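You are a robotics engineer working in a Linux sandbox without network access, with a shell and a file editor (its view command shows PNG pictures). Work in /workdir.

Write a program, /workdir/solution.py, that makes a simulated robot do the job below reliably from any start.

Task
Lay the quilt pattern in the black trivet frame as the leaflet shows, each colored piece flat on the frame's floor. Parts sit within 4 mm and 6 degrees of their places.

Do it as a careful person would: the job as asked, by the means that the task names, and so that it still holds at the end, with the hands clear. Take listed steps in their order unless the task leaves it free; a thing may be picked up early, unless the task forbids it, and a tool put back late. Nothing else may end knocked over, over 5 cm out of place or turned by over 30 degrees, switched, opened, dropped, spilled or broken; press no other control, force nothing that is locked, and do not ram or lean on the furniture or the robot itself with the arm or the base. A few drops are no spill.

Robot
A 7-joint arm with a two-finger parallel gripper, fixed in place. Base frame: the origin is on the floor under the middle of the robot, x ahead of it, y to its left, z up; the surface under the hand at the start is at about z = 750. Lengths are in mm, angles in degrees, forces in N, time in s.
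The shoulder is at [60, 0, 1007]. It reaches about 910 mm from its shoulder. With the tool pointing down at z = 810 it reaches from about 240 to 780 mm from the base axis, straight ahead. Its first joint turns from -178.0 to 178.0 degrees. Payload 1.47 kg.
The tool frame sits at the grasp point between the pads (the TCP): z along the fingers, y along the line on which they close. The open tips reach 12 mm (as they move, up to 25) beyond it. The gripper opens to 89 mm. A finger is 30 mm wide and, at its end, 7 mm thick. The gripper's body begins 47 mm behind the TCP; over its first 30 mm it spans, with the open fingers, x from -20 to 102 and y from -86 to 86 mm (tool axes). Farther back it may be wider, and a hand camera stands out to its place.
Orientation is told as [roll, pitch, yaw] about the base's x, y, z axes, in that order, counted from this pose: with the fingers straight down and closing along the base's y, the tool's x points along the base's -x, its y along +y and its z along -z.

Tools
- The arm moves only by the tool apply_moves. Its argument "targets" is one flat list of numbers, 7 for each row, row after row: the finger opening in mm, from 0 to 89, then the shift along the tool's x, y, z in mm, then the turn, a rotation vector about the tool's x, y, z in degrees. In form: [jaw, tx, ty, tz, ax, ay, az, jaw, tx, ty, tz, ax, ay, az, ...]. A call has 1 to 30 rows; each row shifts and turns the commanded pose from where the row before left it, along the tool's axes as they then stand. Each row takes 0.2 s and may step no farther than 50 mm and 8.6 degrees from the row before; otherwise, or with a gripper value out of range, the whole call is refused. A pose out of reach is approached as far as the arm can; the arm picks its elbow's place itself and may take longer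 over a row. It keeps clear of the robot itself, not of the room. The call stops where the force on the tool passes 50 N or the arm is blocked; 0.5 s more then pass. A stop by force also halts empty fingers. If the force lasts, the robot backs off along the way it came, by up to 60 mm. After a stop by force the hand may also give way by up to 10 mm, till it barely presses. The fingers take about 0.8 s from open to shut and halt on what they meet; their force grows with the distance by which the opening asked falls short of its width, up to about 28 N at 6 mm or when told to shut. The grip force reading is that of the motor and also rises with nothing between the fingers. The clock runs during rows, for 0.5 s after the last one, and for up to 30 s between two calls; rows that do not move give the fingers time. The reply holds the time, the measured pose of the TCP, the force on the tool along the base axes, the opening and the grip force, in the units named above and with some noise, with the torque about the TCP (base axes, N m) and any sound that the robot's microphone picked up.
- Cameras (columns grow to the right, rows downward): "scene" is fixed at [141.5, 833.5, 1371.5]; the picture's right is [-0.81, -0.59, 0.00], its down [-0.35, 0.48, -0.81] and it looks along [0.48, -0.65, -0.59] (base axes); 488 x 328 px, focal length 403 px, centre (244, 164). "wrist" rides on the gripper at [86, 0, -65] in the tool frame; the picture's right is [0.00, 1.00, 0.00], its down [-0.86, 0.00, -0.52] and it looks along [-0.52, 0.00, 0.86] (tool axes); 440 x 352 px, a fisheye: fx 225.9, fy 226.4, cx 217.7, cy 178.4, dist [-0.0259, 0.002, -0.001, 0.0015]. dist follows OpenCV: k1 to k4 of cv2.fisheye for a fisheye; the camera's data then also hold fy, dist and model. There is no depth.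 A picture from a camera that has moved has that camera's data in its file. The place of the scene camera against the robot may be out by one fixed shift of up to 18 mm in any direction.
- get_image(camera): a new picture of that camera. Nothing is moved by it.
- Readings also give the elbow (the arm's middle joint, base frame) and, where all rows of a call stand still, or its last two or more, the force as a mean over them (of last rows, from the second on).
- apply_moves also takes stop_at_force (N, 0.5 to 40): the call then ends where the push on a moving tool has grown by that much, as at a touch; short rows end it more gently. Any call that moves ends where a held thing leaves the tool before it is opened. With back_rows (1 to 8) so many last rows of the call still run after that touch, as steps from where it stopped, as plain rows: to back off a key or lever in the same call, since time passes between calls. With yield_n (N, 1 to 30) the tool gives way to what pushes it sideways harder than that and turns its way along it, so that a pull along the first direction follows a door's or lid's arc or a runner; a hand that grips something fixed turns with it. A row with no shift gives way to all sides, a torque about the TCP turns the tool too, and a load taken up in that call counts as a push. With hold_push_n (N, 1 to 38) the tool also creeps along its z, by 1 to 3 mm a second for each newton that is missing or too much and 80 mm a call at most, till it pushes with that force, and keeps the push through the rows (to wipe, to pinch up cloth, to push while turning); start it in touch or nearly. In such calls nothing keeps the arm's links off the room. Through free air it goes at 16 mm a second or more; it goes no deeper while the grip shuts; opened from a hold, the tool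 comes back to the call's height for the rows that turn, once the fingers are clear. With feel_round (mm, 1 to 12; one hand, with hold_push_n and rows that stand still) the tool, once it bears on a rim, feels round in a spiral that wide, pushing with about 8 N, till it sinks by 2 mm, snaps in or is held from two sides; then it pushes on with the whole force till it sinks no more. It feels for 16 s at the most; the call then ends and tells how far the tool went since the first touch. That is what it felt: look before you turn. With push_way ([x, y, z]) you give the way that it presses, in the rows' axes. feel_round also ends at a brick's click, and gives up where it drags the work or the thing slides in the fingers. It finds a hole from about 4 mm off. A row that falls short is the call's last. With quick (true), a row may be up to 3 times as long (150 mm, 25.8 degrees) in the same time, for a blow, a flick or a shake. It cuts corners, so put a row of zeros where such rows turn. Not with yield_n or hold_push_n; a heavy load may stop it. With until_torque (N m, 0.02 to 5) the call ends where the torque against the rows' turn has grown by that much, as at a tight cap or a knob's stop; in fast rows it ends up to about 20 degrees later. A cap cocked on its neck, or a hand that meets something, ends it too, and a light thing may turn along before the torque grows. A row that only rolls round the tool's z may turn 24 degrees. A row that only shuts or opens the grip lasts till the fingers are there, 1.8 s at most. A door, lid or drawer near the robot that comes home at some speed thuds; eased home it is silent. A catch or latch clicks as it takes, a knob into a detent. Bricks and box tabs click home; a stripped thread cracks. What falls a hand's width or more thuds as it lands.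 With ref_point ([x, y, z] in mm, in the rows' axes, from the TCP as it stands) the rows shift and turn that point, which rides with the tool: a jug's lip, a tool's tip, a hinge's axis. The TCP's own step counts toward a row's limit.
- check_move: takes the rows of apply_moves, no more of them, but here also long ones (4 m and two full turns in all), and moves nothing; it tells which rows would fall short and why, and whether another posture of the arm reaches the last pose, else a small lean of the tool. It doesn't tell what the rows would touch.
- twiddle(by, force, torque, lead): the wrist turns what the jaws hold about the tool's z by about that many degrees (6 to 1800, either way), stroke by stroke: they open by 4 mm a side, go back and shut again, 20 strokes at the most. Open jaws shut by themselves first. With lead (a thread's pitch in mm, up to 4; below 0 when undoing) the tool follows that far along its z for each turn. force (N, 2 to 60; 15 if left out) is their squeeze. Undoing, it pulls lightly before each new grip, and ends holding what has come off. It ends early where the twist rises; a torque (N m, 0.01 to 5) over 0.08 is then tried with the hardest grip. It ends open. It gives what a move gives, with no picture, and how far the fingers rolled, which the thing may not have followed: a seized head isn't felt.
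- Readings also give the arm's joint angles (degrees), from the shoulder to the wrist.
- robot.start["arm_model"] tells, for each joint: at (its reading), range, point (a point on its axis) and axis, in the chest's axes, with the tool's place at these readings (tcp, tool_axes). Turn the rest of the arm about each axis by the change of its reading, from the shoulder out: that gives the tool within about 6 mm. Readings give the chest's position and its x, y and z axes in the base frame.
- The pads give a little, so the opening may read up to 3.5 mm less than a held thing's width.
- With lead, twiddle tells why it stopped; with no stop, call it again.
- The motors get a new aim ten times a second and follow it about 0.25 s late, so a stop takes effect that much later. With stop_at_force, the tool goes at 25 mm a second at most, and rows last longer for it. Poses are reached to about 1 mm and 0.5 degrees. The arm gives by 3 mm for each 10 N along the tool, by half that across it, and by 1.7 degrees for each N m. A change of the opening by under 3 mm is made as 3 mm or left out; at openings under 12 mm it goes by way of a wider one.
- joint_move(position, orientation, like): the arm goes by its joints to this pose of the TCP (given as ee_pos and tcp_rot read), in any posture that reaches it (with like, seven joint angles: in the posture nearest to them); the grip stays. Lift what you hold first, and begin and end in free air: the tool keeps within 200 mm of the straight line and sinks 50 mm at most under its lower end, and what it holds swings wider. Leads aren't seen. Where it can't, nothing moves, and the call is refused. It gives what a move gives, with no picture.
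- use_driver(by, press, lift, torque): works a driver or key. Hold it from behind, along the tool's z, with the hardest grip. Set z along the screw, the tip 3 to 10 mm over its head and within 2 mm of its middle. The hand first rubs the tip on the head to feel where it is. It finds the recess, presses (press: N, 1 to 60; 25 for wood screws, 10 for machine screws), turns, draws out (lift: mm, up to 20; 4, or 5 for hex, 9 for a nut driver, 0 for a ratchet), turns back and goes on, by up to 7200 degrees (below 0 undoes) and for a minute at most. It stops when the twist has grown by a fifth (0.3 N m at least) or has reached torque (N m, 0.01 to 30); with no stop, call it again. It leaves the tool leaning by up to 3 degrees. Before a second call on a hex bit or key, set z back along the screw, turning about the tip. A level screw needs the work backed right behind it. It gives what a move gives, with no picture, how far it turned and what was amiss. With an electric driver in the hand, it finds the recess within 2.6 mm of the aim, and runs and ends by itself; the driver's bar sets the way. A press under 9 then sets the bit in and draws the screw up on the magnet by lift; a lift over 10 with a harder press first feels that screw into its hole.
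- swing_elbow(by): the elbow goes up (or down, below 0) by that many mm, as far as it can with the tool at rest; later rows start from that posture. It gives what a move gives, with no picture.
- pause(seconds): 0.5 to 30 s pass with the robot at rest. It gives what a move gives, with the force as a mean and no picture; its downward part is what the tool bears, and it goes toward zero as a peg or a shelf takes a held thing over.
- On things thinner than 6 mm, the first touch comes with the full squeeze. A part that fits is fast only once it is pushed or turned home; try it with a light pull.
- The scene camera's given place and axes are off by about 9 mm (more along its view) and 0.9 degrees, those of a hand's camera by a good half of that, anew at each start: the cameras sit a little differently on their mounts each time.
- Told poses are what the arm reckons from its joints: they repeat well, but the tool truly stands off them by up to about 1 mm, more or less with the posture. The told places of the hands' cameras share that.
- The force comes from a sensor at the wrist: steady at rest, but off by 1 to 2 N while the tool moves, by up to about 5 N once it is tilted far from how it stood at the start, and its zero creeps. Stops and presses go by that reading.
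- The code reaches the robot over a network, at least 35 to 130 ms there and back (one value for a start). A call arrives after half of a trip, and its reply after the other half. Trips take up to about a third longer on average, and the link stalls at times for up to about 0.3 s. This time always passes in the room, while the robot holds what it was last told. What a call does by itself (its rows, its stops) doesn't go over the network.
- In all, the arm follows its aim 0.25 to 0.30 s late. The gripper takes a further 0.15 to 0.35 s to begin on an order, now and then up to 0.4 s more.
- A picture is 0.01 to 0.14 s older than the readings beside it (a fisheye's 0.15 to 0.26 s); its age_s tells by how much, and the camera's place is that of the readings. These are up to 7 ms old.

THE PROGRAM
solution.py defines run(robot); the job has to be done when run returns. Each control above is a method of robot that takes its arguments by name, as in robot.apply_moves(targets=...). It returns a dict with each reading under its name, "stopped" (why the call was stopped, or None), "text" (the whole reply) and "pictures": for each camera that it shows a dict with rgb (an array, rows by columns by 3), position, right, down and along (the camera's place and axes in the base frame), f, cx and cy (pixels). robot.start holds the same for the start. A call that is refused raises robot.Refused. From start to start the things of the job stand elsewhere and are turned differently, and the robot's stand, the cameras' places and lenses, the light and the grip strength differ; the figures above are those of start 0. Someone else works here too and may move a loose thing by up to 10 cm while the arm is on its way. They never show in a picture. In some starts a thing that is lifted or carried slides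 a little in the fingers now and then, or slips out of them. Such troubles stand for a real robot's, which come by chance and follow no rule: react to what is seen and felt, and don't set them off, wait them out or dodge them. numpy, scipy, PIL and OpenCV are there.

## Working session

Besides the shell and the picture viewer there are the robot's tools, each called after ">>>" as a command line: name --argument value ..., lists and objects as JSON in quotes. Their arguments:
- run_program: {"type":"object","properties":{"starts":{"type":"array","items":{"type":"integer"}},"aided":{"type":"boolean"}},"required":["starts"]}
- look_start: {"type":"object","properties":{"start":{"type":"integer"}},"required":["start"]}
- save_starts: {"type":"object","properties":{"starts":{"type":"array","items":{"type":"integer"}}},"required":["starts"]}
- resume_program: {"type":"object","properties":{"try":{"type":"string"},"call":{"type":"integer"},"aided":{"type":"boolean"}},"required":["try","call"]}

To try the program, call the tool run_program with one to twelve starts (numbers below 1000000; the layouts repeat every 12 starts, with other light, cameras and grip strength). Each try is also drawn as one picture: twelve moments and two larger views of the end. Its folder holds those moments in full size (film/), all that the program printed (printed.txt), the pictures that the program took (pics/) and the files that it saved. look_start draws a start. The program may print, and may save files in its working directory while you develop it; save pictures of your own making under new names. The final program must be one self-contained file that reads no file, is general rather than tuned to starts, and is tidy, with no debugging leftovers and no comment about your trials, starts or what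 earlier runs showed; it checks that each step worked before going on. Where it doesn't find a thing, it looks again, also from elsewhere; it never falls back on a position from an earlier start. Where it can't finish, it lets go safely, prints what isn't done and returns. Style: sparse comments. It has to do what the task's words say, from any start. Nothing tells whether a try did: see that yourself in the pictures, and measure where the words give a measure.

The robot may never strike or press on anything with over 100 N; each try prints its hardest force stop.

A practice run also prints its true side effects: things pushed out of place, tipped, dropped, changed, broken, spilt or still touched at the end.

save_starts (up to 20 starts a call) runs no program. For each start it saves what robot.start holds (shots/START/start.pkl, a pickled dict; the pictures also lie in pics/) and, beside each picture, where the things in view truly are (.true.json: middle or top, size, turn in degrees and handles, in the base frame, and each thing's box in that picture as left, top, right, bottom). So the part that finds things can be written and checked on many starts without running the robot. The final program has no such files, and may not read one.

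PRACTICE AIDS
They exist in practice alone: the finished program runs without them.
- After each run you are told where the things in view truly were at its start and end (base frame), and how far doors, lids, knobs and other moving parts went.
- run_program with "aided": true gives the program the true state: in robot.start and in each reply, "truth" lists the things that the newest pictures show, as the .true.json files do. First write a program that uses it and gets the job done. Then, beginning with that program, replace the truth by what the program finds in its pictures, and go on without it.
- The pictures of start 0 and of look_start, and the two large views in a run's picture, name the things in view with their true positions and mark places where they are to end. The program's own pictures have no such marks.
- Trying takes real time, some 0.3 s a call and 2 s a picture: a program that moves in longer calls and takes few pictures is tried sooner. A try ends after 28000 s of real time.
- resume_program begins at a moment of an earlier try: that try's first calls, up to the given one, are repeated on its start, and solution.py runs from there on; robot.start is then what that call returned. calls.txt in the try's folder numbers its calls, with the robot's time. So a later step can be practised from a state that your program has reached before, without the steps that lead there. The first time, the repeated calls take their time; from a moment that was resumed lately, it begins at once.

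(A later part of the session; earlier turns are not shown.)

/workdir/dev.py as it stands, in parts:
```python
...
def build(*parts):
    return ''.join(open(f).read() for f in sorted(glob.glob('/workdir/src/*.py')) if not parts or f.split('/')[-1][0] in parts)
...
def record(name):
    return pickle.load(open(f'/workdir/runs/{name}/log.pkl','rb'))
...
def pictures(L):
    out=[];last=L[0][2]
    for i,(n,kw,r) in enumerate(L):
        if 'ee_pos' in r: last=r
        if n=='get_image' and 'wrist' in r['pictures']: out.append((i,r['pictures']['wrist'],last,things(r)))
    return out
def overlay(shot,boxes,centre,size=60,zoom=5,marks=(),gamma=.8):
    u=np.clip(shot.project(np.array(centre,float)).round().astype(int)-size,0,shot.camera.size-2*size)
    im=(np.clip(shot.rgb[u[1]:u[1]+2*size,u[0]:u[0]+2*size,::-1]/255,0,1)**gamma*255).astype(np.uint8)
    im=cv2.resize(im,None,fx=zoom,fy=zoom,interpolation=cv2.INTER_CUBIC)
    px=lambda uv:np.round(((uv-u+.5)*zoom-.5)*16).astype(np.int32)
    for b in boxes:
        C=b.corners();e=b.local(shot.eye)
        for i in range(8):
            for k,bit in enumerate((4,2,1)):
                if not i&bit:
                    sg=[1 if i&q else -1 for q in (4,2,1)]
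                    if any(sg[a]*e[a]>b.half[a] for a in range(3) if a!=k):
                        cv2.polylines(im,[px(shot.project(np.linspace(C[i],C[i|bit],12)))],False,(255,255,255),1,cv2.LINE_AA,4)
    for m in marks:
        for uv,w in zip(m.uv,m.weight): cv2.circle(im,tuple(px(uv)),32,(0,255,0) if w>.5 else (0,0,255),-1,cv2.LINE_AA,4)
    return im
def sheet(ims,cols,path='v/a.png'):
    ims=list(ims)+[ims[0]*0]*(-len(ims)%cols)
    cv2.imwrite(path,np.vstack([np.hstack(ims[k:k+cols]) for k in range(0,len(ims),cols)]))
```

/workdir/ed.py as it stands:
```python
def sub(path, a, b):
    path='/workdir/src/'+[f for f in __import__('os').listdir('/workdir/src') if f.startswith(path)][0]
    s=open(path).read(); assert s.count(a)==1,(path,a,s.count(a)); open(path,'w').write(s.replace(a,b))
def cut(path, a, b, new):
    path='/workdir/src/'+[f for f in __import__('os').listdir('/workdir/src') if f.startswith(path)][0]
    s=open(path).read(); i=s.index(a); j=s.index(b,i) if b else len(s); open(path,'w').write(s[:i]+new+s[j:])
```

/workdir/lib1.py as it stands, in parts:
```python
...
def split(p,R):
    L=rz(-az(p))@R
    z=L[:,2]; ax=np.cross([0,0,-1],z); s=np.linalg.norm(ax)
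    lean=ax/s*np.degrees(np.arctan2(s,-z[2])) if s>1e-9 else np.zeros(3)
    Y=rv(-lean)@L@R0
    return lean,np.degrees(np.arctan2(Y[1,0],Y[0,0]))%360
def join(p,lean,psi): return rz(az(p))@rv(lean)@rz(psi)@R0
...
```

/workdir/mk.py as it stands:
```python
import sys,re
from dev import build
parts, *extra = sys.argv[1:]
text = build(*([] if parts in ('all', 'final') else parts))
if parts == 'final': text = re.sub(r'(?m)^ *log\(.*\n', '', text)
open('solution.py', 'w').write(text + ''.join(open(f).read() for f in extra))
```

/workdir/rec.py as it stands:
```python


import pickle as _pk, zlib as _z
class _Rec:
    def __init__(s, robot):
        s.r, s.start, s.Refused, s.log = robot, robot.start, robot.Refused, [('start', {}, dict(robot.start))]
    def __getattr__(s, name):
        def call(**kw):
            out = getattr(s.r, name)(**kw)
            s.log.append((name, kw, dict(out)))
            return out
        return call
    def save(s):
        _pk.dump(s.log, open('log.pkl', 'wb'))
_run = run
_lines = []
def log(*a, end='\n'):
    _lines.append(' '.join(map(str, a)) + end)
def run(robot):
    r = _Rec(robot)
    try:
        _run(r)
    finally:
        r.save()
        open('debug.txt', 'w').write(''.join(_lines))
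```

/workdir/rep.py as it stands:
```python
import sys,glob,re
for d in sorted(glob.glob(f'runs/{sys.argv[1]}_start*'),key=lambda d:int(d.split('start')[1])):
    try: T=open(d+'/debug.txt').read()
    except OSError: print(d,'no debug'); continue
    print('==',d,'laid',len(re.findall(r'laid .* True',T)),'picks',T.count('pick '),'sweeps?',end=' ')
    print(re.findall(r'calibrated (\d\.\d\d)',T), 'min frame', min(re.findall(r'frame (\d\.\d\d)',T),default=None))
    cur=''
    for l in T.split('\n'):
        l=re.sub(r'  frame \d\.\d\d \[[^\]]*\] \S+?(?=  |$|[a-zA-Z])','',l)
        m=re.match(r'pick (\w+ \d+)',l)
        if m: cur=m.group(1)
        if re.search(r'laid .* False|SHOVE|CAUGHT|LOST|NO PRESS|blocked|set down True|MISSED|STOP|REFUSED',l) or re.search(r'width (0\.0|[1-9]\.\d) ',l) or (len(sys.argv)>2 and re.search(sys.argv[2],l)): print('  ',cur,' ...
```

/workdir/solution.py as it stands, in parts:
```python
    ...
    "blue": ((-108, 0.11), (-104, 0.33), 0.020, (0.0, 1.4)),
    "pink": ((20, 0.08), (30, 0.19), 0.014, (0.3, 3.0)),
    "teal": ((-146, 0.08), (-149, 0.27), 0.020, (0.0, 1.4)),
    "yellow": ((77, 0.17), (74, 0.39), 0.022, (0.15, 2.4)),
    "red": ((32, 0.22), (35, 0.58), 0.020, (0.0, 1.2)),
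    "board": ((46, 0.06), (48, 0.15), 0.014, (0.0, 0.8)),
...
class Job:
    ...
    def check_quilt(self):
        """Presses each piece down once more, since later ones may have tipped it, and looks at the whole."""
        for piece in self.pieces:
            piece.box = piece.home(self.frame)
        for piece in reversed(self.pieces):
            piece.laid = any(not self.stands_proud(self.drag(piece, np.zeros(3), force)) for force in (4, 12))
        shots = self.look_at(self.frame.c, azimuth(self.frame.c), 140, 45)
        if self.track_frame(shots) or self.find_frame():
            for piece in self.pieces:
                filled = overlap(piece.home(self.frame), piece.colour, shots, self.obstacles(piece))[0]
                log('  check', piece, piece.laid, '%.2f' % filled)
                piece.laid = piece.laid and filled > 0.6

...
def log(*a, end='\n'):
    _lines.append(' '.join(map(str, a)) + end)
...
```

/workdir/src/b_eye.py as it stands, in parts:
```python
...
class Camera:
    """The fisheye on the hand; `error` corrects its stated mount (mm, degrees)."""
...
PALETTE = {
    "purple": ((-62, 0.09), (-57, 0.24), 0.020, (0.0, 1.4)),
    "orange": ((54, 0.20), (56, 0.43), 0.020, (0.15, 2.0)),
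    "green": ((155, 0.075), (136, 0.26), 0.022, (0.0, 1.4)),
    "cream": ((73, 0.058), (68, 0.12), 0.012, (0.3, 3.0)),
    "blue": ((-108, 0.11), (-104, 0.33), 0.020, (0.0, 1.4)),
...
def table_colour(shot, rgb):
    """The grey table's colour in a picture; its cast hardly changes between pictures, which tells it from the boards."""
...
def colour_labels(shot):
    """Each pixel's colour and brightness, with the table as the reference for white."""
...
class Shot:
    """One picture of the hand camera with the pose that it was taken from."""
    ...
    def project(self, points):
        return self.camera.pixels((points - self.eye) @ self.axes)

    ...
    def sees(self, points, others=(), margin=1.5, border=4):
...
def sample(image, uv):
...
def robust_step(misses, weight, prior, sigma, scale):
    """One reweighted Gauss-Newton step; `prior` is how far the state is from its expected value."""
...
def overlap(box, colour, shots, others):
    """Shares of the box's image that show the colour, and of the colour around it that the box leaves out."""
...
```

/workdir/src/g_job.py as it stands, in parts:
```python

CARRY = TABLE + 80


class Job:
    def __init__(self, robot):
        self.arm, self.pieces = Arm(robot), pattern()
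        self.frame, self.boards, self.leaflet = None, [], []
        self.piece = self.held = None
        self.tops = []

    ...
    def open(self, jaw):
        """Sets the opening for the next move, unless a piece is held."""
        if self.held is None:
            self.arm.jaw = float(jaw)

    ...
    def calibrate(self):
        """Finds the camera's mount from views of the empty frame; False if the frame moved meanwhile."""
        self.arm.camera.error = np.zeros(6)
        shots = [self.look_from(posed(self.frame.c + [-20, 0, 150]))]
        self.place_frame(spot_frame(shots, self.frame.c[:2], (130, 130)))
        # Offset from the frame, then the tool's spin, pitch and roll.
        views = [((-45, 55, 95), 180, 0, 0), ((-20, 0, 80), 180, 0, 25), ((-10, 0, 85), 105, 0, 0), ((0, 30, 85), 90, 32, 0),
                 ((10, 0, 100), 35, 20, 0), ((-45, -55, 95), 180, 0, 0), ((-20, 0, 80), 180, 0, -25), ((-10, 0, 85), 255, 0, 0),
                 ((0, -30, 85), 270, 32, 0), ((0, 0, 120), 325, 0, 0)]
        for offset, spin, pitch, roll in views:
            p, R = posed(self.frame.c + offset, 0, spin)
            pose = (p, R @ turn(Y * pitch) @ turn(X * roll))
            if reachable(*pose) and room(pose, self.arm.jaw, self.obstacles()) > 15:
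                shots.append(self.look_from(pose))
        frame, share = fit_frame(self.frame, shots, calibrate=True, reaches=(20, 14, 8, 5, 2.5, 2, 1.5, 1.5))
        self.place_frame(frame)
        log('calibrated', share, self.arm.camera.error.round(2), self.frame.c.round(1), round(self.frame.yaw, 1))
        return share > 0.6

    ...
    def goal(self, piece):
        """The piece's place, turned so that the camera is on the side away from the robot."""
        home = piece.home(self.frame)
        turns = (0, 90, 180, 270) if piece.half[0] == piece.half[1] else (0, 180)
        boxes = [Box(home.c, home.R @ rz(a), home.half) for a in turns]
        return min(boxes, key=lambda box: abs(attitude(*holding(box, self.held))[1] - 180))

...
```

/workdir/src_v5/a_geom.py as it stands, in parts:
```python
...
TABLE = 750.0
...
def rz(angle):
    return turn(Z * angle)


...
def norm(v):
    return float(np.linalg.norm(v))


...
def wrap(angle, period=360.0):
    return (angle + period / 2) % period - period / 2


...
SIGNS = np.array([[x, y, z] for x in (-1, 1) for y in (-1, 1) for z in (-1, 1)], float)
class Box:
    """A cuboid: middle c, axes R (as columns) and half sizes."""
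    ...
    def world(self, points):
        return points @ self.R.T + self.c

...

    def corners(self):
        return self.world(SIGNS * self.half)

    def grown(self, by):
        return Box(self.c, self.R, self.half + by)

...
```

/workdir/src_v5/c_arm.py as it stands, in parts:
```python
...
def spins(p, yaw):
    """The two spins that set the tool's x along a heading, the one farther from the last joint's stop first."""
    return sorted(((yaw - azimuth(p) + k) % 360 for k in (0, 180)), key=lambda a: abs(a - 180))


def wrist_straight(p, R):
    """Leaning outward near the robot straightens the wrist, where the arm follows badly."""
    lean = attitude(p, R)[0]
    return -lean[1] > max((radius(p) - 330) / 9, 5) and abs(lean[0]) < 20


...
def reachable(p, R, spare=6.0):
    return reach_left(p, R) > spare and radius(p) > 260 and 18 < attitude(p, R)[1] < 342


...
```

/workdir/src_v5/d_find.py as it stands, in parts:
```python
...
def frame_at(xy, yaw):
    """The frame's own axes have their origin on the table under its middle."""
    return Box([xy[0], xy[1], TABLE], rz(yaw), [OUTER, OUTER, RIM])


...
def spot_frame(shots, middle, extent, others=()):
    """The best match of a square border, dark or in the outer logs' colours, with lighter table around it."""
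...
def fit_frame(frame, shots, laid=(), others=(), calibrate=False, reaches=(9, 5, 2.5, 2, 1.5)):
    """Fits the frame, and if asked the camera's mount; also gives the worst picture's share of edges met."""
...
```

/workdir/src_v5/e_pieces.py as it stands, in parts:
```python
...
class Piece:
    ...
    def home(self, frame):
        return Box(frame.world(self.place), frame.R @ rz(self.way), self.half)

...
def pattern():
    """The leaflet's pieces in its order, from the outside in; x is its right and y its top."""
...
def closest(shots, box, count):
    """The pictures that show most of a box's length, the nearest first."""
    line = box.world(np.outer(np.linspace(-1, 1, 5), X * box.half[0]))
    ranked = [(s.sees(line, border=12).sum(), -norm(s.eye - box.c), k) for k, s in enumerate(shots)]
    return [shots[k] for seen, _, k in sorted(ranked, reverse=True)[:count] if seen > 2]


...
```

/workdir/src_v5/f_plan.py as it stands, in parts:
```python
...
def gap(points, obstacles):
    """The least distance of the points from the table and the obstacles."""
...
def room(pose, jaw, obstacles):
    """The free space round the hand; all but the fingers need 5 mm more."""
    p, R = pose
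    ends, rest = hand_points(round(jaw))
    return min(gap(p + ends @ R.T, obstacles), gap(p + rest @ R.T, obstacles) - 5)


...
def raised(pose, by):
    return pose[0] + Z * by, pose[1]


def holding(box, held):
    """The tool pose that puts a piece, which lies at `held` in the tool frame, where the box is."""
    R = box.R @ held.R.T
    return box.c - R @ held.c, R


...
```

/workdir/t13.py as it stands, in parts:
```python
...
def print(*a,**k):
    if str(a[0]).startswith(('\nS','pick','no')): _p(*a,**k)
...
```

```bash
cd /workdir && rm -rf src_v6 && cp -r src src_v6 && python3 rep.py 024; grep -n -A14 "^pick red" runs/024_start19/debug.txt | cut -c1-200 | tail -50; tail -n 19 runs/024_start19/debug.txt | cut -c1-150
```

```text
== runs/024_start14 laid 17 picks 22 sweeps? ['0.84'] min frame 0.72
   blue 88 | set down True [ 387. -125.  779.] [ 0.5 -0.2 -0.2] [-0.1, -0.3, 0.3] [-14.6, 0.3, -6.4, 153.8, -0.4, 25.7, 0.3]
   teal 56 | SHOVE teal 40 mm piece
   yellow 24 | set down True [389. 149. 779.] [ 0.6  1.2 -0.6] [-1.1, -0.8, 0.2] [56.3, 19.1, -9.5, 135.3, -46.2, 60.8, 62.1]
== runs/024_start16 laid 17 picks 21 sweeps? ['0.91'] min frame 0.73
   pink 72 | set down True [428.  98. 779.] [-0.1 -0.1 -0. ] [1.0, 0.1, 0.5] [-23.0, 21.1, 16.7, 132.9, 44.2, 58.6, -58.8]
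   pink 72 | set down True [428.  98. 778.] [ 0.4 -0.  -0.5] [0.2, -0.2, 0.7] [-27.8, 22.4, 21.5, 132.5, 42.4, 58.0, -57.4]
== runs/024_start17 laid 17 picks 24 sweeps? ['0.91'] min frame 0.72
   purple 152 | LOST at [538. 100. 839.] 101.2
   orange 120 | CAUGHT going in [ 0.1 -0.5  0.2]
   green 104 | set down True [329. 242. 778.] [0.3 0.4 3.2] [-0.1, 0.2, 0.1] [18.0, 1.7, 23.8, 151.7, -1.5, 26.3, 1.2]
   green 104 | SHOVE cream 104 mm piece
   teal 40 | set down True [372. 252. 779.] [ 0.2 -0.3 -0.5] [0.6, -0.3, 0.8] [7.3, 23.5, 11.3, 128.5, 45.6, 60.7, -58.2]
   red 24 | LOST at [ 541. -152.  834.] 1193.4
== runs/024_start18 laid 17 picks 23 sweeps? ['0.93'] min frame 0.73
   purple 136 | blocked [0.1 0.7 8.8] stopped in row 5: the force on the tool changed by as much as was asked; the commanded pose now lies on the 
   yellow 40 | set down True [358. -43. 778.] [-0.6  0.7 -0.7] [0.6, 0.1, 1.5] [31.4, 12.3, -13.4, 146.0, -44.5, 59.5, 66.2]
== runs/024_start19 laid 17 picks 22 sweeps? ['0.01', '0.80'] min frame 0.72
   cream 88 | set down True [354. 150. 778.] [-0.2 -0.7 -0.3] [-0.2, -0.7, 2.0] [40.9, -2.8, -14.2, 157.6, -2.3, 25.2, 1.6]
   blue 72 | set down True [371. 182. 779.] [-0.4 -0.2 -0.7] [-0.3, 0.2, 1.2] [80.2, 20.2, -27.6, 136.9, -40.9, 56.1, 57.9]
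== runs/024_start20 laid 17 picks 20 sweeps? ['0.95'] min frame 0.67
== runs/024_start21 laid 17 picks 21 sweeps? ['0.96'] min frame 0.71
== runs/024_start22 laid 17 picks 20 sweeps? ['0.94'] min frame 0.73
   red 24 | LOST at [ 536. -114.  833.] 1064.3
== runs/024_start23 laid 17 picks 20 sweeps? ['0.93'] min frame 0.72
183:pick red 24 mm piece true False False lean [17. -5.  0.] 176 jaw 38 fill 0.84 0.01
184-  width 23.8 True 17.4 err [-0.5  0.1  0.2] [0.0, -0.7, 0.2] held [-11.2  -0.   24.9]
185-  set down False [ 361. -158.  783.] [-0.1  0.9 -1.1] [0.0, -0.4, 0.2] [40.6, -1.2, -63.3, 153.4, -30.9, 31.9, 121.4]
186-  posture [35.2, -19.0, -54.1, 149.9, -39.5, 51.4, 127.7]
187-   see red 24 mm piece 1.78 (array([ 362.4, -155.1,  756.5]), 153, 4) [1.78, 1.73]
188:pick red 24 mm piece true True True lean [-4. -1.  0.] 180 jaw 38 fill 0.97 0.00
189-  width 23.8 True 18.3 err [-0.   0.1  0.5] [0.0, -0.5, 0.0] held [ 0.1  0.  26.6]
190-  held 0.55 0.84 [-0.5 -0.  -0.3  0.   0.   0. ]
191-  frame 0.78 [ 1.  -0.2] 0.04  held 0.65 0.58 [ 0.1 -0.  -0.   0.1  0.5  0.1]
192-  frame 0.79 [0.2 0.3] -0.03  lowered [ 0.6 -0.9  0.3] [-1.9 -0.7  4.6] 
193-  press [ 0.4 -0.8  0.2] [-1.3 -0.7  4.8] way [0. 0. 0.] -> [ 0.4 -0.8  0.2] [-1.3 -0.7  4.8]
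194-  frame 0.79 [-0.7 -0.3] 0.15  laid red 24 mm piece True score 1.49 along -0.0 across 0.0 twist -0.9 open 0.2 top 0.2 t 1147.9
195-  press [ 0.4 -0.5  0.1] [-1.4 -0.6  4.8] way [0. 0. 0.] -> [ 0.4 -0.5  0.1] [-1.4 -0.6  4.8]
196-  press [ 0.5  0.1 -0.2] [-1.6 -0.7  4.6] way [0. 0. 0.] -> [ 0.5  0.1 -0.2] [-1.6 -0.7  4.6]
197-  press [0.2 0.4 0.2] [-0.2  0.2  4.1] way [0. 0. 0.] -> [0.2 0.4 0.2] [-0.2  0.2  4.1]
198-  press [-0.1  0.  -0. ] [-1.4 -0.7  4.9] way [0. 0. 0.] -> [-0.1  0.  -0. ] [-1.4 -0.7  4.9]
199-  press [0.4 0.2 0.3] [-1.  -0.8  4.8] way [0. 0. 0.] -> [0.4 0.2 0.3] [-1.  -0.8  4.8]
200-  press [0.3 0.  0.2] [-1.5 -0.6  4.7] way [0. 0. 0.] -> [0.3 0.  0.2] [-1.5 -0.6  4.7]
201-  press [-0.3 -0.3 -0. ] [-1.7 -0.8  5.1] way [0. 0. 0.] -> [-0.3 -0.3 -0. ] [-1.7 -0.8  5.1]
202-  press [ 0.6 -0.2 -0.1] [-1.6 -1.1  4.6] way [0. 0. 0.] -> [ 0.6 -0.2 -0.1] [-1.6 -1.1  4.6]
  press [ 0.8 -0.4  0.2] [-1.  -0.9  4.8] way [0. 0. 0.] -> [ 0.8 -0.4  0.2] [-1.  -0.9  4.8]
  press [ 0.9 -0.3 -0. ] [ 0.1 -1.5  3.8] way [0. 0. 0.] -> [ 0.9 -0.3 -0. ] [ 0.1 -1.5  3.8]
  frame 0.79 [0.3 0.3] -0.05  check purple 152 mm piece True 1.00
  check purple 136 mm piece True 1.00
  check orange 136 mm piece True 1.00
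  check orange 120 mm piece True 1.00
  check green 120 mm piece True 0.95
  check green 104 mm piece True 1.00
  check cream 104 mm piece True 0.98
  check cream 88 mm piece True 0.98
  check blue 88 mm piece True 0.95
  check blue 72 mm piece True 0.99
  check pink 72 mm piece True 0.95
  check pink 56 mm piece True 0.99
  check teal 56 mm piece True 0.97
  check teal 40 mm piece True 1.00
  check yellow 40 mm piece True 0.98
  check yellow 24 mm piece True 0.98
  check red 24 mm piece True 0.60
```

View /workdir/runs/024_start19/film.png

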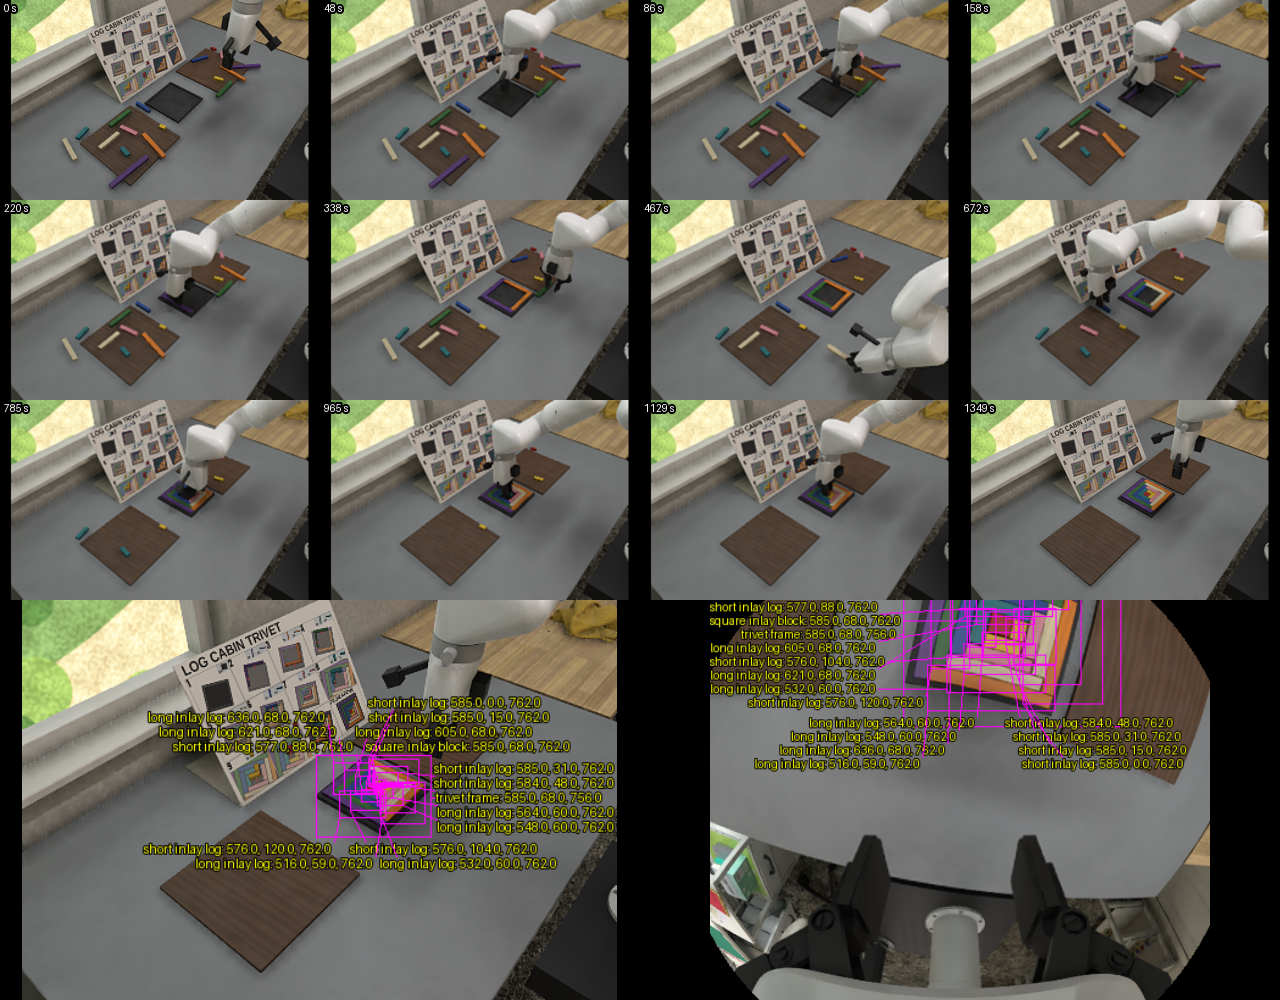

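```bash
cd /workdir && cat > t23.py <<'EOF'
from dev import *
import sys,os,re
exec(build()); log=print
out=[]
for d in sorted(glob.glob('runs/02[34]_start*')):
    T=open(d+'/debug.txt').read()
    if 'check red' not in T: continue
    L=record(d[5:]); P=pictures(L); cam=Camera(L[0][2])
    cam.error=np.array(re.findall(r'calibrated \S+ \[([^\]]*)\]',T)[-1].split(),float)
    for i,pic,r,_ in P[:10]: Shot(cam,pic,r)
    shots=[Shot(cam,pic,r) for i,pic,r,_ in P[-4:]]
    f=spot_frame(shots[-2:],shots[-1].p[:2],(130,130)); 
    m=re.findall(r'calibrated \S+ \[[^\]]*\] \[([^\]]*)\] (\S+)',T)[-1]
    f=frame_at(f.c,float(m[1])+wrap(f.yaw-float(m[1]),90))
    ps=pattern(); f,sh=fit_frame(f,shots[-2:],ps)
    row=[]
    for name,pc in (('red',ps[16]),('pink',ps[10]),('orange',ps[2])):
        b=pc.home(f); g=np.stack(np.meshgrid(np.linspace(-1,1,9)*(b.half[0]-4),np.linspace(-1,1,5)*(b.half[1]-4),[6.35]),-1).reshape(-1,3)
        vals=[]
        for s in shots:
            rgb=cv2.GaussianBlur(s.rgb,(0,0),.8)+.5; c=rgb/table_colour(s,rgb).astype(np.float32)
            pts=b.world(g); ok=s.sees(pts)
            if ok.sum()<10: continue
            c=sample(c,s.project(pts[ok])); r,gg,bb=c.T; t=r+gg+bb
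            u,v=(r-gg)/t/2**.5,(r+gg-2*bb)/t/6**.5
            vals.append((np.degrees(np.arctan2(v,u)).mean(),np.hypot(u,v).mean(),(t/3).mean()))
        row.append(name+' '+' '.join('%2.0f/%.2f/%.2f'%v for v in vals))
    print(d[5:].ljust(12),' | '.join(row[:2]))
    if d.endswith(('24_start19','23_start9')):
        for s in shots[-2:]:
            out.append(overlay(s,[],f.c+Z*18,50,4,gamma=1))
sheet(out,4)
EOF
python3 t23.py; grep -h -o "check.*" runs/02[34]_start*/debug.txt | awk '{print $2, $NF}' | sort -k2 -n | head -12; grep -h -E "^pick (red|pink)" runs/02[34]_start*/debug.txt | awk '{print $2,$(NF-1),$NF}' | sort -k2 -n | head
```

```text
023_start10  red 32/0.29/0.68 32/0.33/0.53 32/0.24/0.67 32/0.27/0.58 | pink 23/0.11/1.22 24/0.12/1.01 24/0.11/1.10 26/0.13/0.92
023_start12  red 32/0.28/0.74 33/0.35/0.50 32/0.26/0.61 33/0.34/0.44 | pink 22/0.11/1.32 24/0.12/1.00 24/0.11/1.08 27/0.13/0.82
023_start13  red 33/0.32/0.45 33/0.31/0.50 32/0.22/0.61 32/0.21/0.71 | pink 26/0.13/0.86 25/0.12/0.98 24/0.12/0.92 25/0.12/0.92
023_start15  red 32/0.27/0.69 33/0.34/0.44 32/0.21/0.69 32/0.23/0.60 | pink 23/0.11/1.19 24/0.12/1.01 24/0.11/1.10 25/0.12/0.90
023_start9   red 34/0.30/0.47 32/0.29/0.48 33/0.23/0.57 32/0.21/0.70 | pink 25/0.11/1.10 24/0.12/0.81 24/0.12/0.90 23/0.10/1.08
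024_start14  red 32/0.28/0.60 32/0.33/0.45 31/0.19/0.72 31/0.22/0.59 | pink 23/0.11/1.14 24/0.12/0.92 24/0.10/1.07 24/0.12/0.85
024_start16  red 32/0.24/0.75 33/0.32/0.48 32/0.21/0.69 32/0.24/0.61 | pink 22/0.10/1.27 22/0.12/0.96 22/0.10/1.12 23/0.11/0.99
024_start17  red 32/0.29/0.59 33/0.31/0.47 31/0.22/0.65 32/0.23/0.63 | pink 24/0.12/1.03 24/0.12/0.95 23/0.12/1.03 25/0.12/0.87
024_start18  red 32/0.27/0.62 32/0.30/0.46 31/0.21/0.69 32/0.22/0.59 | pink 24/0.12/1.04 24/0.12/0.92 24/0.11/1.07 26/0.12/0.79
024_start19  red 31/0.27/0.71 33/0.33/0.46 31/0.20/0.71 32/0.25/0.56 | pink 22/0.11/1.30 24/0.12/0.95 24/0.11/1.06 25/0.12/0.89
024_start20  red 31/0.27/0.64 32/0.30/0.54 31/0.23/0.67 31/0.24/0.64 | pink 22/0.11/1.19 25/0.12/0.98 24/0.11/1.11 26/0.13/0.97
024_start21  red 33/0.34/0.46 33/0.36/0.45 32/0.21/0.60 32/0.20/0.67 | pink 24/0.12/1.16 23/0.12/0.91 24/0.12/0.93 23/0.11/1.03
024_start22  red 32/0.27/0.69 32/0.30/0.54 32/0.21/0.72 32/0.24/0.61 | pink 23/0.11/1.20 24/0.12/0.99 24/0.11/1.12 25/0.12/0.89
024_start23  red 32/0.28/0.63 33/0.31/0.46 31/0.20/0.72 32/0.24/0.55 | pink 24/0.12/1.07 24/0.12/0.94 24/0.11/1.09 26/0.13/0.78
red 0.60
red 0.64
red 0.66
red 0.72
red 0.74
red 0.82
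red 0.83
red 0.83
red 0.84
red 0.86
pink 0.92
red 0.93
red 0.83 0.00
red 0.84 0.01
red 0.95 0.00
red 0.95 0.00
red 0.97 0.00
red 0.98 0.00
red 0.99 0.00
red 0.99 0.01
pink 1.00 0.00
pink 1.00 0.00
```

View /workdir/v/a.png

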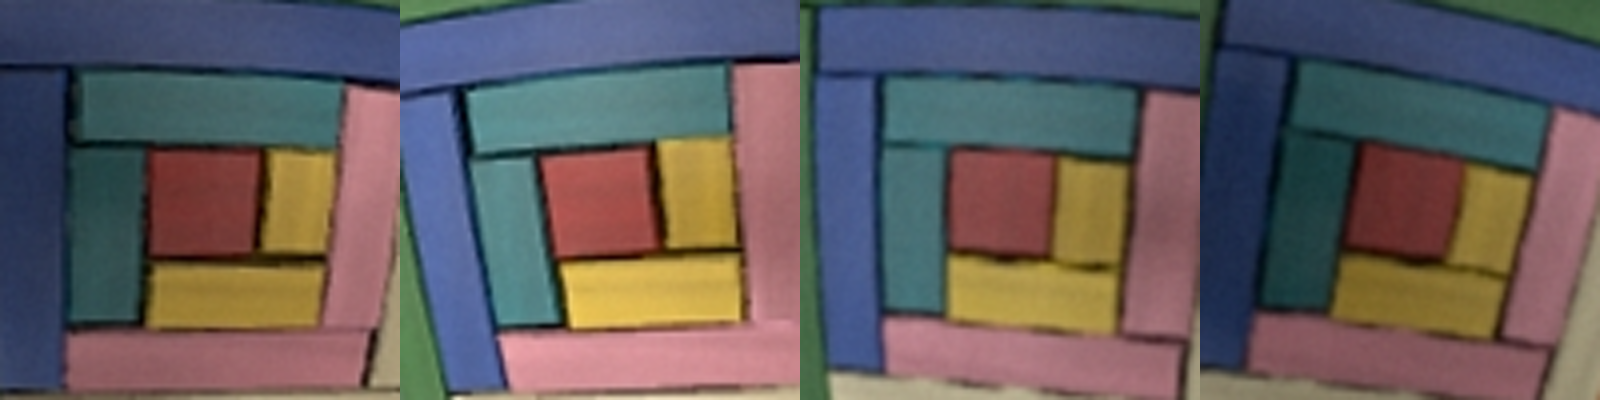

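```bash
cd /workdir && cat > t24.py <<'EOF'
from dev import *
import sys,os,re
exec(build()); log=print
variants={'old':(0.19,0.22),'a':(0.175,0.195),'b':(0.16,0.19)}
res={}
for d in sorted(glob.glob('runs/02[34]_start*')):
    T=open(d+'/debug.txt').read()
    L=record(d[5:]); P=pictures(L); cam=Camera(L[0][2])
    cam.error=np.array(re.findall(r'calibrated \S+ \[([^\]]*)\]',T)[-1].split(),float)
    first=[Shot(cam,pic,r) for i,pic,r,_ in P[:10]]
    for colour,length in (('pink',72),('pink',56),('red',24)):
        m=re.search(r'see %s %d mm piece \S+ \(array\(\[([^\]]*)\]\), (\S+), ([012])\) [^\n]*\n(?: +see[^\n]*\n)*pick %s %d'%(colour,length,colour,length),T)
        if not m: continue
        c=np.array(m[1].split(','),float); b=Box(c,rz(float(m[2])),[length/2,12 if colour=='red' else 8,6.35])
        cand=[(i,pic,r) for i,pic,r,_ in P if norm(np.array(r['ee_pos'])[:2]-c[:2])<130 and r['gripper_width']>26]
        shots=[Shot(cam,pic,r) for i,pic,r in cand]+closest(first,b,3)
        shots=[s for s in shots if s.sees(b.corners()).all() and overlap(b,colour,[s],[])[0]>0.3]
        for v,(pk,rd) in variants.items():
            PALETTE['pink']=((20,0.08),(30,pk),0.014,(0.3,3.0)); PALETTE['red']=((32,rd),(35,0.58),0.02,(0,1.2))
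            for s in shots:
                s.labels,_=colour_labels(s); res.setdefault((colour,v),[]).append(overlap(b,colour,[s],[])[0])
        PALETTE['pink']=((20,0.08),(30,.19),0.014,(0.3,3.0)); PALETTE['red']=((32,.22),(35,0.58),0.02,(0,1.2))
for k,v in sorted(res.items()): print(k,len(v),np.percentile(v,[0,2,5,10,25,50]).round(2))
EOF
python3 t24.py
```

```text
('pink', 'a') 300 [0.65 0.79 0.93 0.98 1.   1.  ]
('pink', 'b') 300 [0.65 0.77 0.88 0.96 0.99 1.  ]
('pink', 'old') 300 [0.65 0.84 0.98 0.99 1.   1.  ]
('red', 'a') 134 [0.84 0.91 0.93 0.96 0.99 1.  ]
('red', 'b') 134 [0.91 0.93 0.95 0.97 0.99 1.  ]
('red', 'old') 134 [0.44 0.61 0.86 0.9  0.96 0.99]
```

```bash
cd /workdir && cat > e1.py <<'EOF'
from ed import *
sub('b', '(30, 0.19), 0.014', '(30, 0.175), 0.014')
sub('b', '"red": ((32, 0.22)', '"red": ((32, 0.195)')
sub('g', 'piece.laid and filled > 0.6', 'piece.laid and filled > 0.4')
EOF
python3 e1.py && cat > lint.py <<'EOF'
import ast,re,collections
s=open('solution.py').read(); t=ast.parse(s)
words=collections.Counter(re.findall(r'[A-Za-z_]\w*',s))
for n in ast.walk(t):
    if isinstance(n,(ast.FunctionDef,ast.ClassDef)) and words[n.name]<2 and not n.name.startswith('__') and n.name!='run': print('unused def',n.name)
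    if isinstance(n,ast.FunctionDef):
        st={x.id for x in ast.walk(n) if isinstance(x,ast.Name) and isinstance(x.ctx,ast.Store)}|{a.arg for a in n.args.args}
        ld={x.id for x in ast.walk(n) if isinstance(x,ast.Name) and isinstance(x.ctx,ast.Load)}
        for v in st-ld-{'_','self'}: print('unused var',n.name,v)
    if isinstance(n,ast.Attribute) and isinstance(n.ctx,ast.Store) and not any(isinstance(x,ast.Attribute) and x.attr==n.attr and isinstance(x.ctx,ast.Load) for x in ast.walk(t)): print('unused attr',n.attr)
for n in t.body:
    if isinstance(n,ast.Assign):
        for x in ast.walk(n.targets[0]):
            if isinstance(x,ast.Name) and words[x.id]<2: print('unused const',x.id)
L=s.split('\n'); print(len(L),'lines;', sum(len(l)>120 for l in L),'over 120'); 
for i,l in enumerate(L):
    if len(l)>120: print(i+1,len(l),l)
print('triple blanks',[s[:m.start()].count('\n') for m in re.finditer(r'\n\n\n\n',s)], 'log' , len(re.findall(r'\blog\(',s.replace('np.log(',''))))
EOF
python3 mk.py final && python3 lint.py
```

```text
unused def corners
1568 lines; 10 over 120
184 121     """The grey table's colour in a picture; its cast hardly changes between pictures, which tells it from the boards."""
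634 123 FRAME_EDGES = [(84.45, 10.6, (-0.73, -0.04), 1, 3.0), (83.2, 12.3, (-1.7, -0.73), 1, 3.0), (84.5, 0.0, (0.1, 2.0), 1, 3.0),
682 121         d, spread = robust_step(misses, weight, np.r_[0, 0, 0, error[:len(play)]], [10, 10, 5] + play, 0.3 + 0.3 * reach)
848 134         starts += [(0, pitch, roll) for pitch in (18, -18) for roll in (22, -22)] + [(90, 0, 0), (90, 0, 90), (0, 90, 0), (90, 90, 0)]
854 124     """Scored poses, each with its pictures, for pieces of one colour, from every patch of it that the pictures agree on."""
1015 129             if reachable(*pose) and not wrist_straight(*pose) and R[2, 0] > -0.45 and room(raised(pose, 3), jaw, obstacles) > 1 \
1118 122         options = [(0, spin, 30) for spin in spins(point, yaw) + [180]] + [(28, 180, back) for back in range(50, 300, 15)]
1160 125         views = [((-45, 55, 95), 180, 0, 0), ((-20, 0, 80), 180, 0, 25), ((-10, 0, 85), 105, 0, 0), ((0, 30, 85), 90, 32, 0),
1161 128                  ((10, 0, 100), 35, 20, 0), ((-45, -55, 95), 180, 0, 0), ((-20, 0, 80), 180, 0, -25), ((-10, 0, 85), 255, 0, 0),
1388 121             return holding(Box(goal.world(pivot) + aside + forward * along + Z * z - R @ pivot, R, goal.half), self.held)
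triple blanks [] log 0
```

>>> look_start --start 1

```text
clock: 0.0
ee_pos: [328.5, 390.8, 1004.8]
tcp_rot: [0.0, 0.0, 0.0]
contact_force: [0.0, 0.0, 0.0]
moment: [0.0, 0.0, 0.0]
gripper_width: 88.8
grip_force: 0.1
joint angles: [55.1, -0.4, 0.4, 111.1, 0.0, 69.3, -124.4]
elbow: [88.0, 42.2, 1300.1]
chest position: [-0.1, 0.1, 1007.2]
chest axes: [[1.0, 0.0, 0.0], [0.0, 1.0, 0.0], [0.0, 0.0, 1.0]]
pictures: runs/025_start1/pics/000_scene.png, runs/025_start1/pics/000_wrist.png
```

View /workdir/runs/025_start1/pics/000_scene.png

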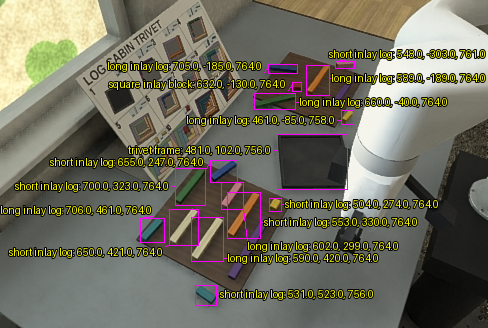

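```bash
cd /workdir && python3 - <<'EOF'
from dev import *
exec(build())
L=record('024_start21'); P=pictures(L); cam=Camera(L[0][2])
ims=[cv2.resize(P[k][1]['rgb'][...,::-1],None,fx=2,fy=2,interpolation=cv2.INTER_CUBIC) for k in (2,-1)]
sheet(ims,2)
EOF
```

```text
(no output)
```

View /workdir/v/a.png

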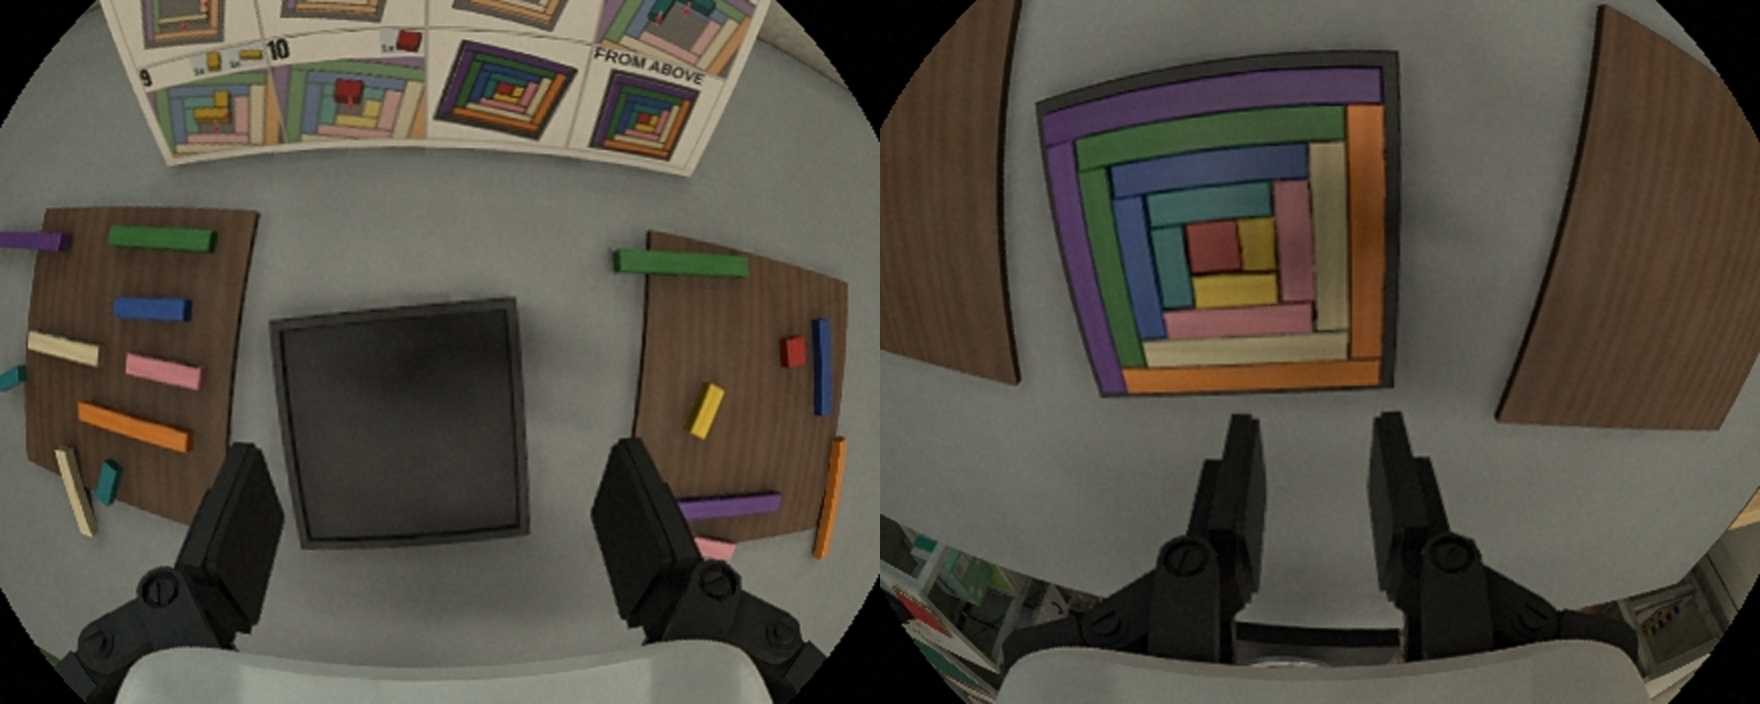

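```bash
cd /workdir && sed -i 's/C=b.corners()/C=b.world(np.array([[x,y,z] for x in (-1,1) for y in (-1,1) for z in (-1,1)])*b.half)/' dev.py && cat > e1.py <<'EOF'
from ed import *
sub('a', """    def corners(self):
        return self.world(SIGNS * self.half)

""", "")
sub('b', """The grey table's colour in a picture; its cast hardly changes between pictures, which tells it from the boards.""", """The grey table's colour in a picture; its steady cast tells it from the boards.""")
sub('d', """FRAME_EDGES = [(84.45, 10.6, (-0.73, -0.04), 1, 3.0), (83.2, 12.3, (-1.7, -0.73), 1, 3.0), (84.5, 0.0, (0.1, 2.0), 1, 3.0),
               (77.2, 12.1, (-1.3, -0.35), 1, 1.2), (75.9, 6.3, (-1.3, -0.35), -1, 1.2)]
""", """FRAME_EDGES = [
    (84.45, 10.6, (-0.73, -0.04), 1, 3.0),
    (83.2, 12.3, (-1.7, -0.73), 1, 3.0),
    (84.5, 0.0, (0.1, 2.0), 1, 3.0),
    (77.2, 12.1, (-1.3, -0.35), 1, 1.2),
    (75.9, 6.3, (-1.3, -0.35), -1, 1.2),
]
""")
sub('d', """        d, spread = robust_step(misses, weight, np.r_[0, 0, 0, error[:len(play)]], [10, 10, 5] + play, 0.3 + 0.3 * reach)
""", """        prior = np.r_[0, 0, 0, error[:len(play)]]
        d, spread = robust_step(misses, weight, prior, [10, 10, 5] + play, 0.3 + 0.3 * reach)
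""")
sub('e', """for roll in (22, -22)] + [(90, 0, 0), (90, 0, 90), (0, 90, 0), (90, 90, 0)]
""", """for roll in (22, -22)]
        starts += [(90, 0, 0), (90, 0, 90), (0, 90, 0), (90, 90, 0)]
""")
sub('e', """Scored poses, each with its pictures, for pieces of one colour, from every patch of it that the pictures agree on.""", """Scored poses, each with its pictures, for pieces of one colour, from every patch of that colour.""")
sub('f', """            if reachable(*pose) and not wrist_straight(*pose) and R[2, 0] > -0.45 and room(raised(pose, 3), jaw, obstacles) > 1 \\
                    and gap(points, [b.grown(15) for b in obstacles]) > 0:
""", """            if (reachable(*pose) and not wrist_straight(*pose) and R[2, 0] > -0.45
                    and room(raised(pose, 3), jaw, obstacles) > 1
                    and gap(points, [b.grown(15) for b in obstacles]) > 0):
""")
sub('g', """spins(point, yaw) + [180]] + [(28, 180, back) for back in range(50, 300, 15)]
""", """spins(point, yaw) + [180]]
        options += [(28, 180, back) for back in range(50, 300, 15)]
""")
cut('g', """        # Offset from the frame, then""", """        for offset, spin, pitch, roll in views:""", "")
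sub('g', "for offset, spin, pitch, roll in views:", "for offset, spin, pitch, roll in CALIBRATION_VIEWS:")
sub('g', """CARRY = TABLE + 80
""", """CARRY = TABLE + 80

# Offset from the frame, then the tool's spin, pitch and roll.
CALIBRATION_VIEWS = [
    ((-45, 55, 95), 180, 0, 0), ((-20, 0, 80), 180, 0, 25), ((-10, 0, 85), 105, 0, 0), ((0, 30, 85), 90, 32, 0),
    ((10, 0, 100), 35, 20, 0), ((-45, -55, 95), 180, 0, 0), ((-20, 0, 80), 180, 0, -25), ((-10, 0, 85), 255, 0, 0),
    ((0, -30, 85), 270, 32, 0), ((0, 0, 120), 325, 0, 0),
]
""")
sub('g', """            return holding(Box(goal.world(pivot) + aside + forward * along + Z * z - R @ pivot, R, goal.half), self.held)
""", """            middle = goal.world(pivot) + aside + forward * along + Z * z - R @ pivot
            return holding(Box(middle, R, goal.half), self.held)
""")
EOF
python3 e1.py && python3 mk.py final && python3 lint.py && python3 mk.py all rec.py && python3 -c "import solution" && df -h /workdir | tail -1 && du -sh runs
```

```text
1578 lines; 0 over 120
triple blanks [] log 0
/dev/vda        252G  5.7G   76G   7% /
3.9G	runs
```

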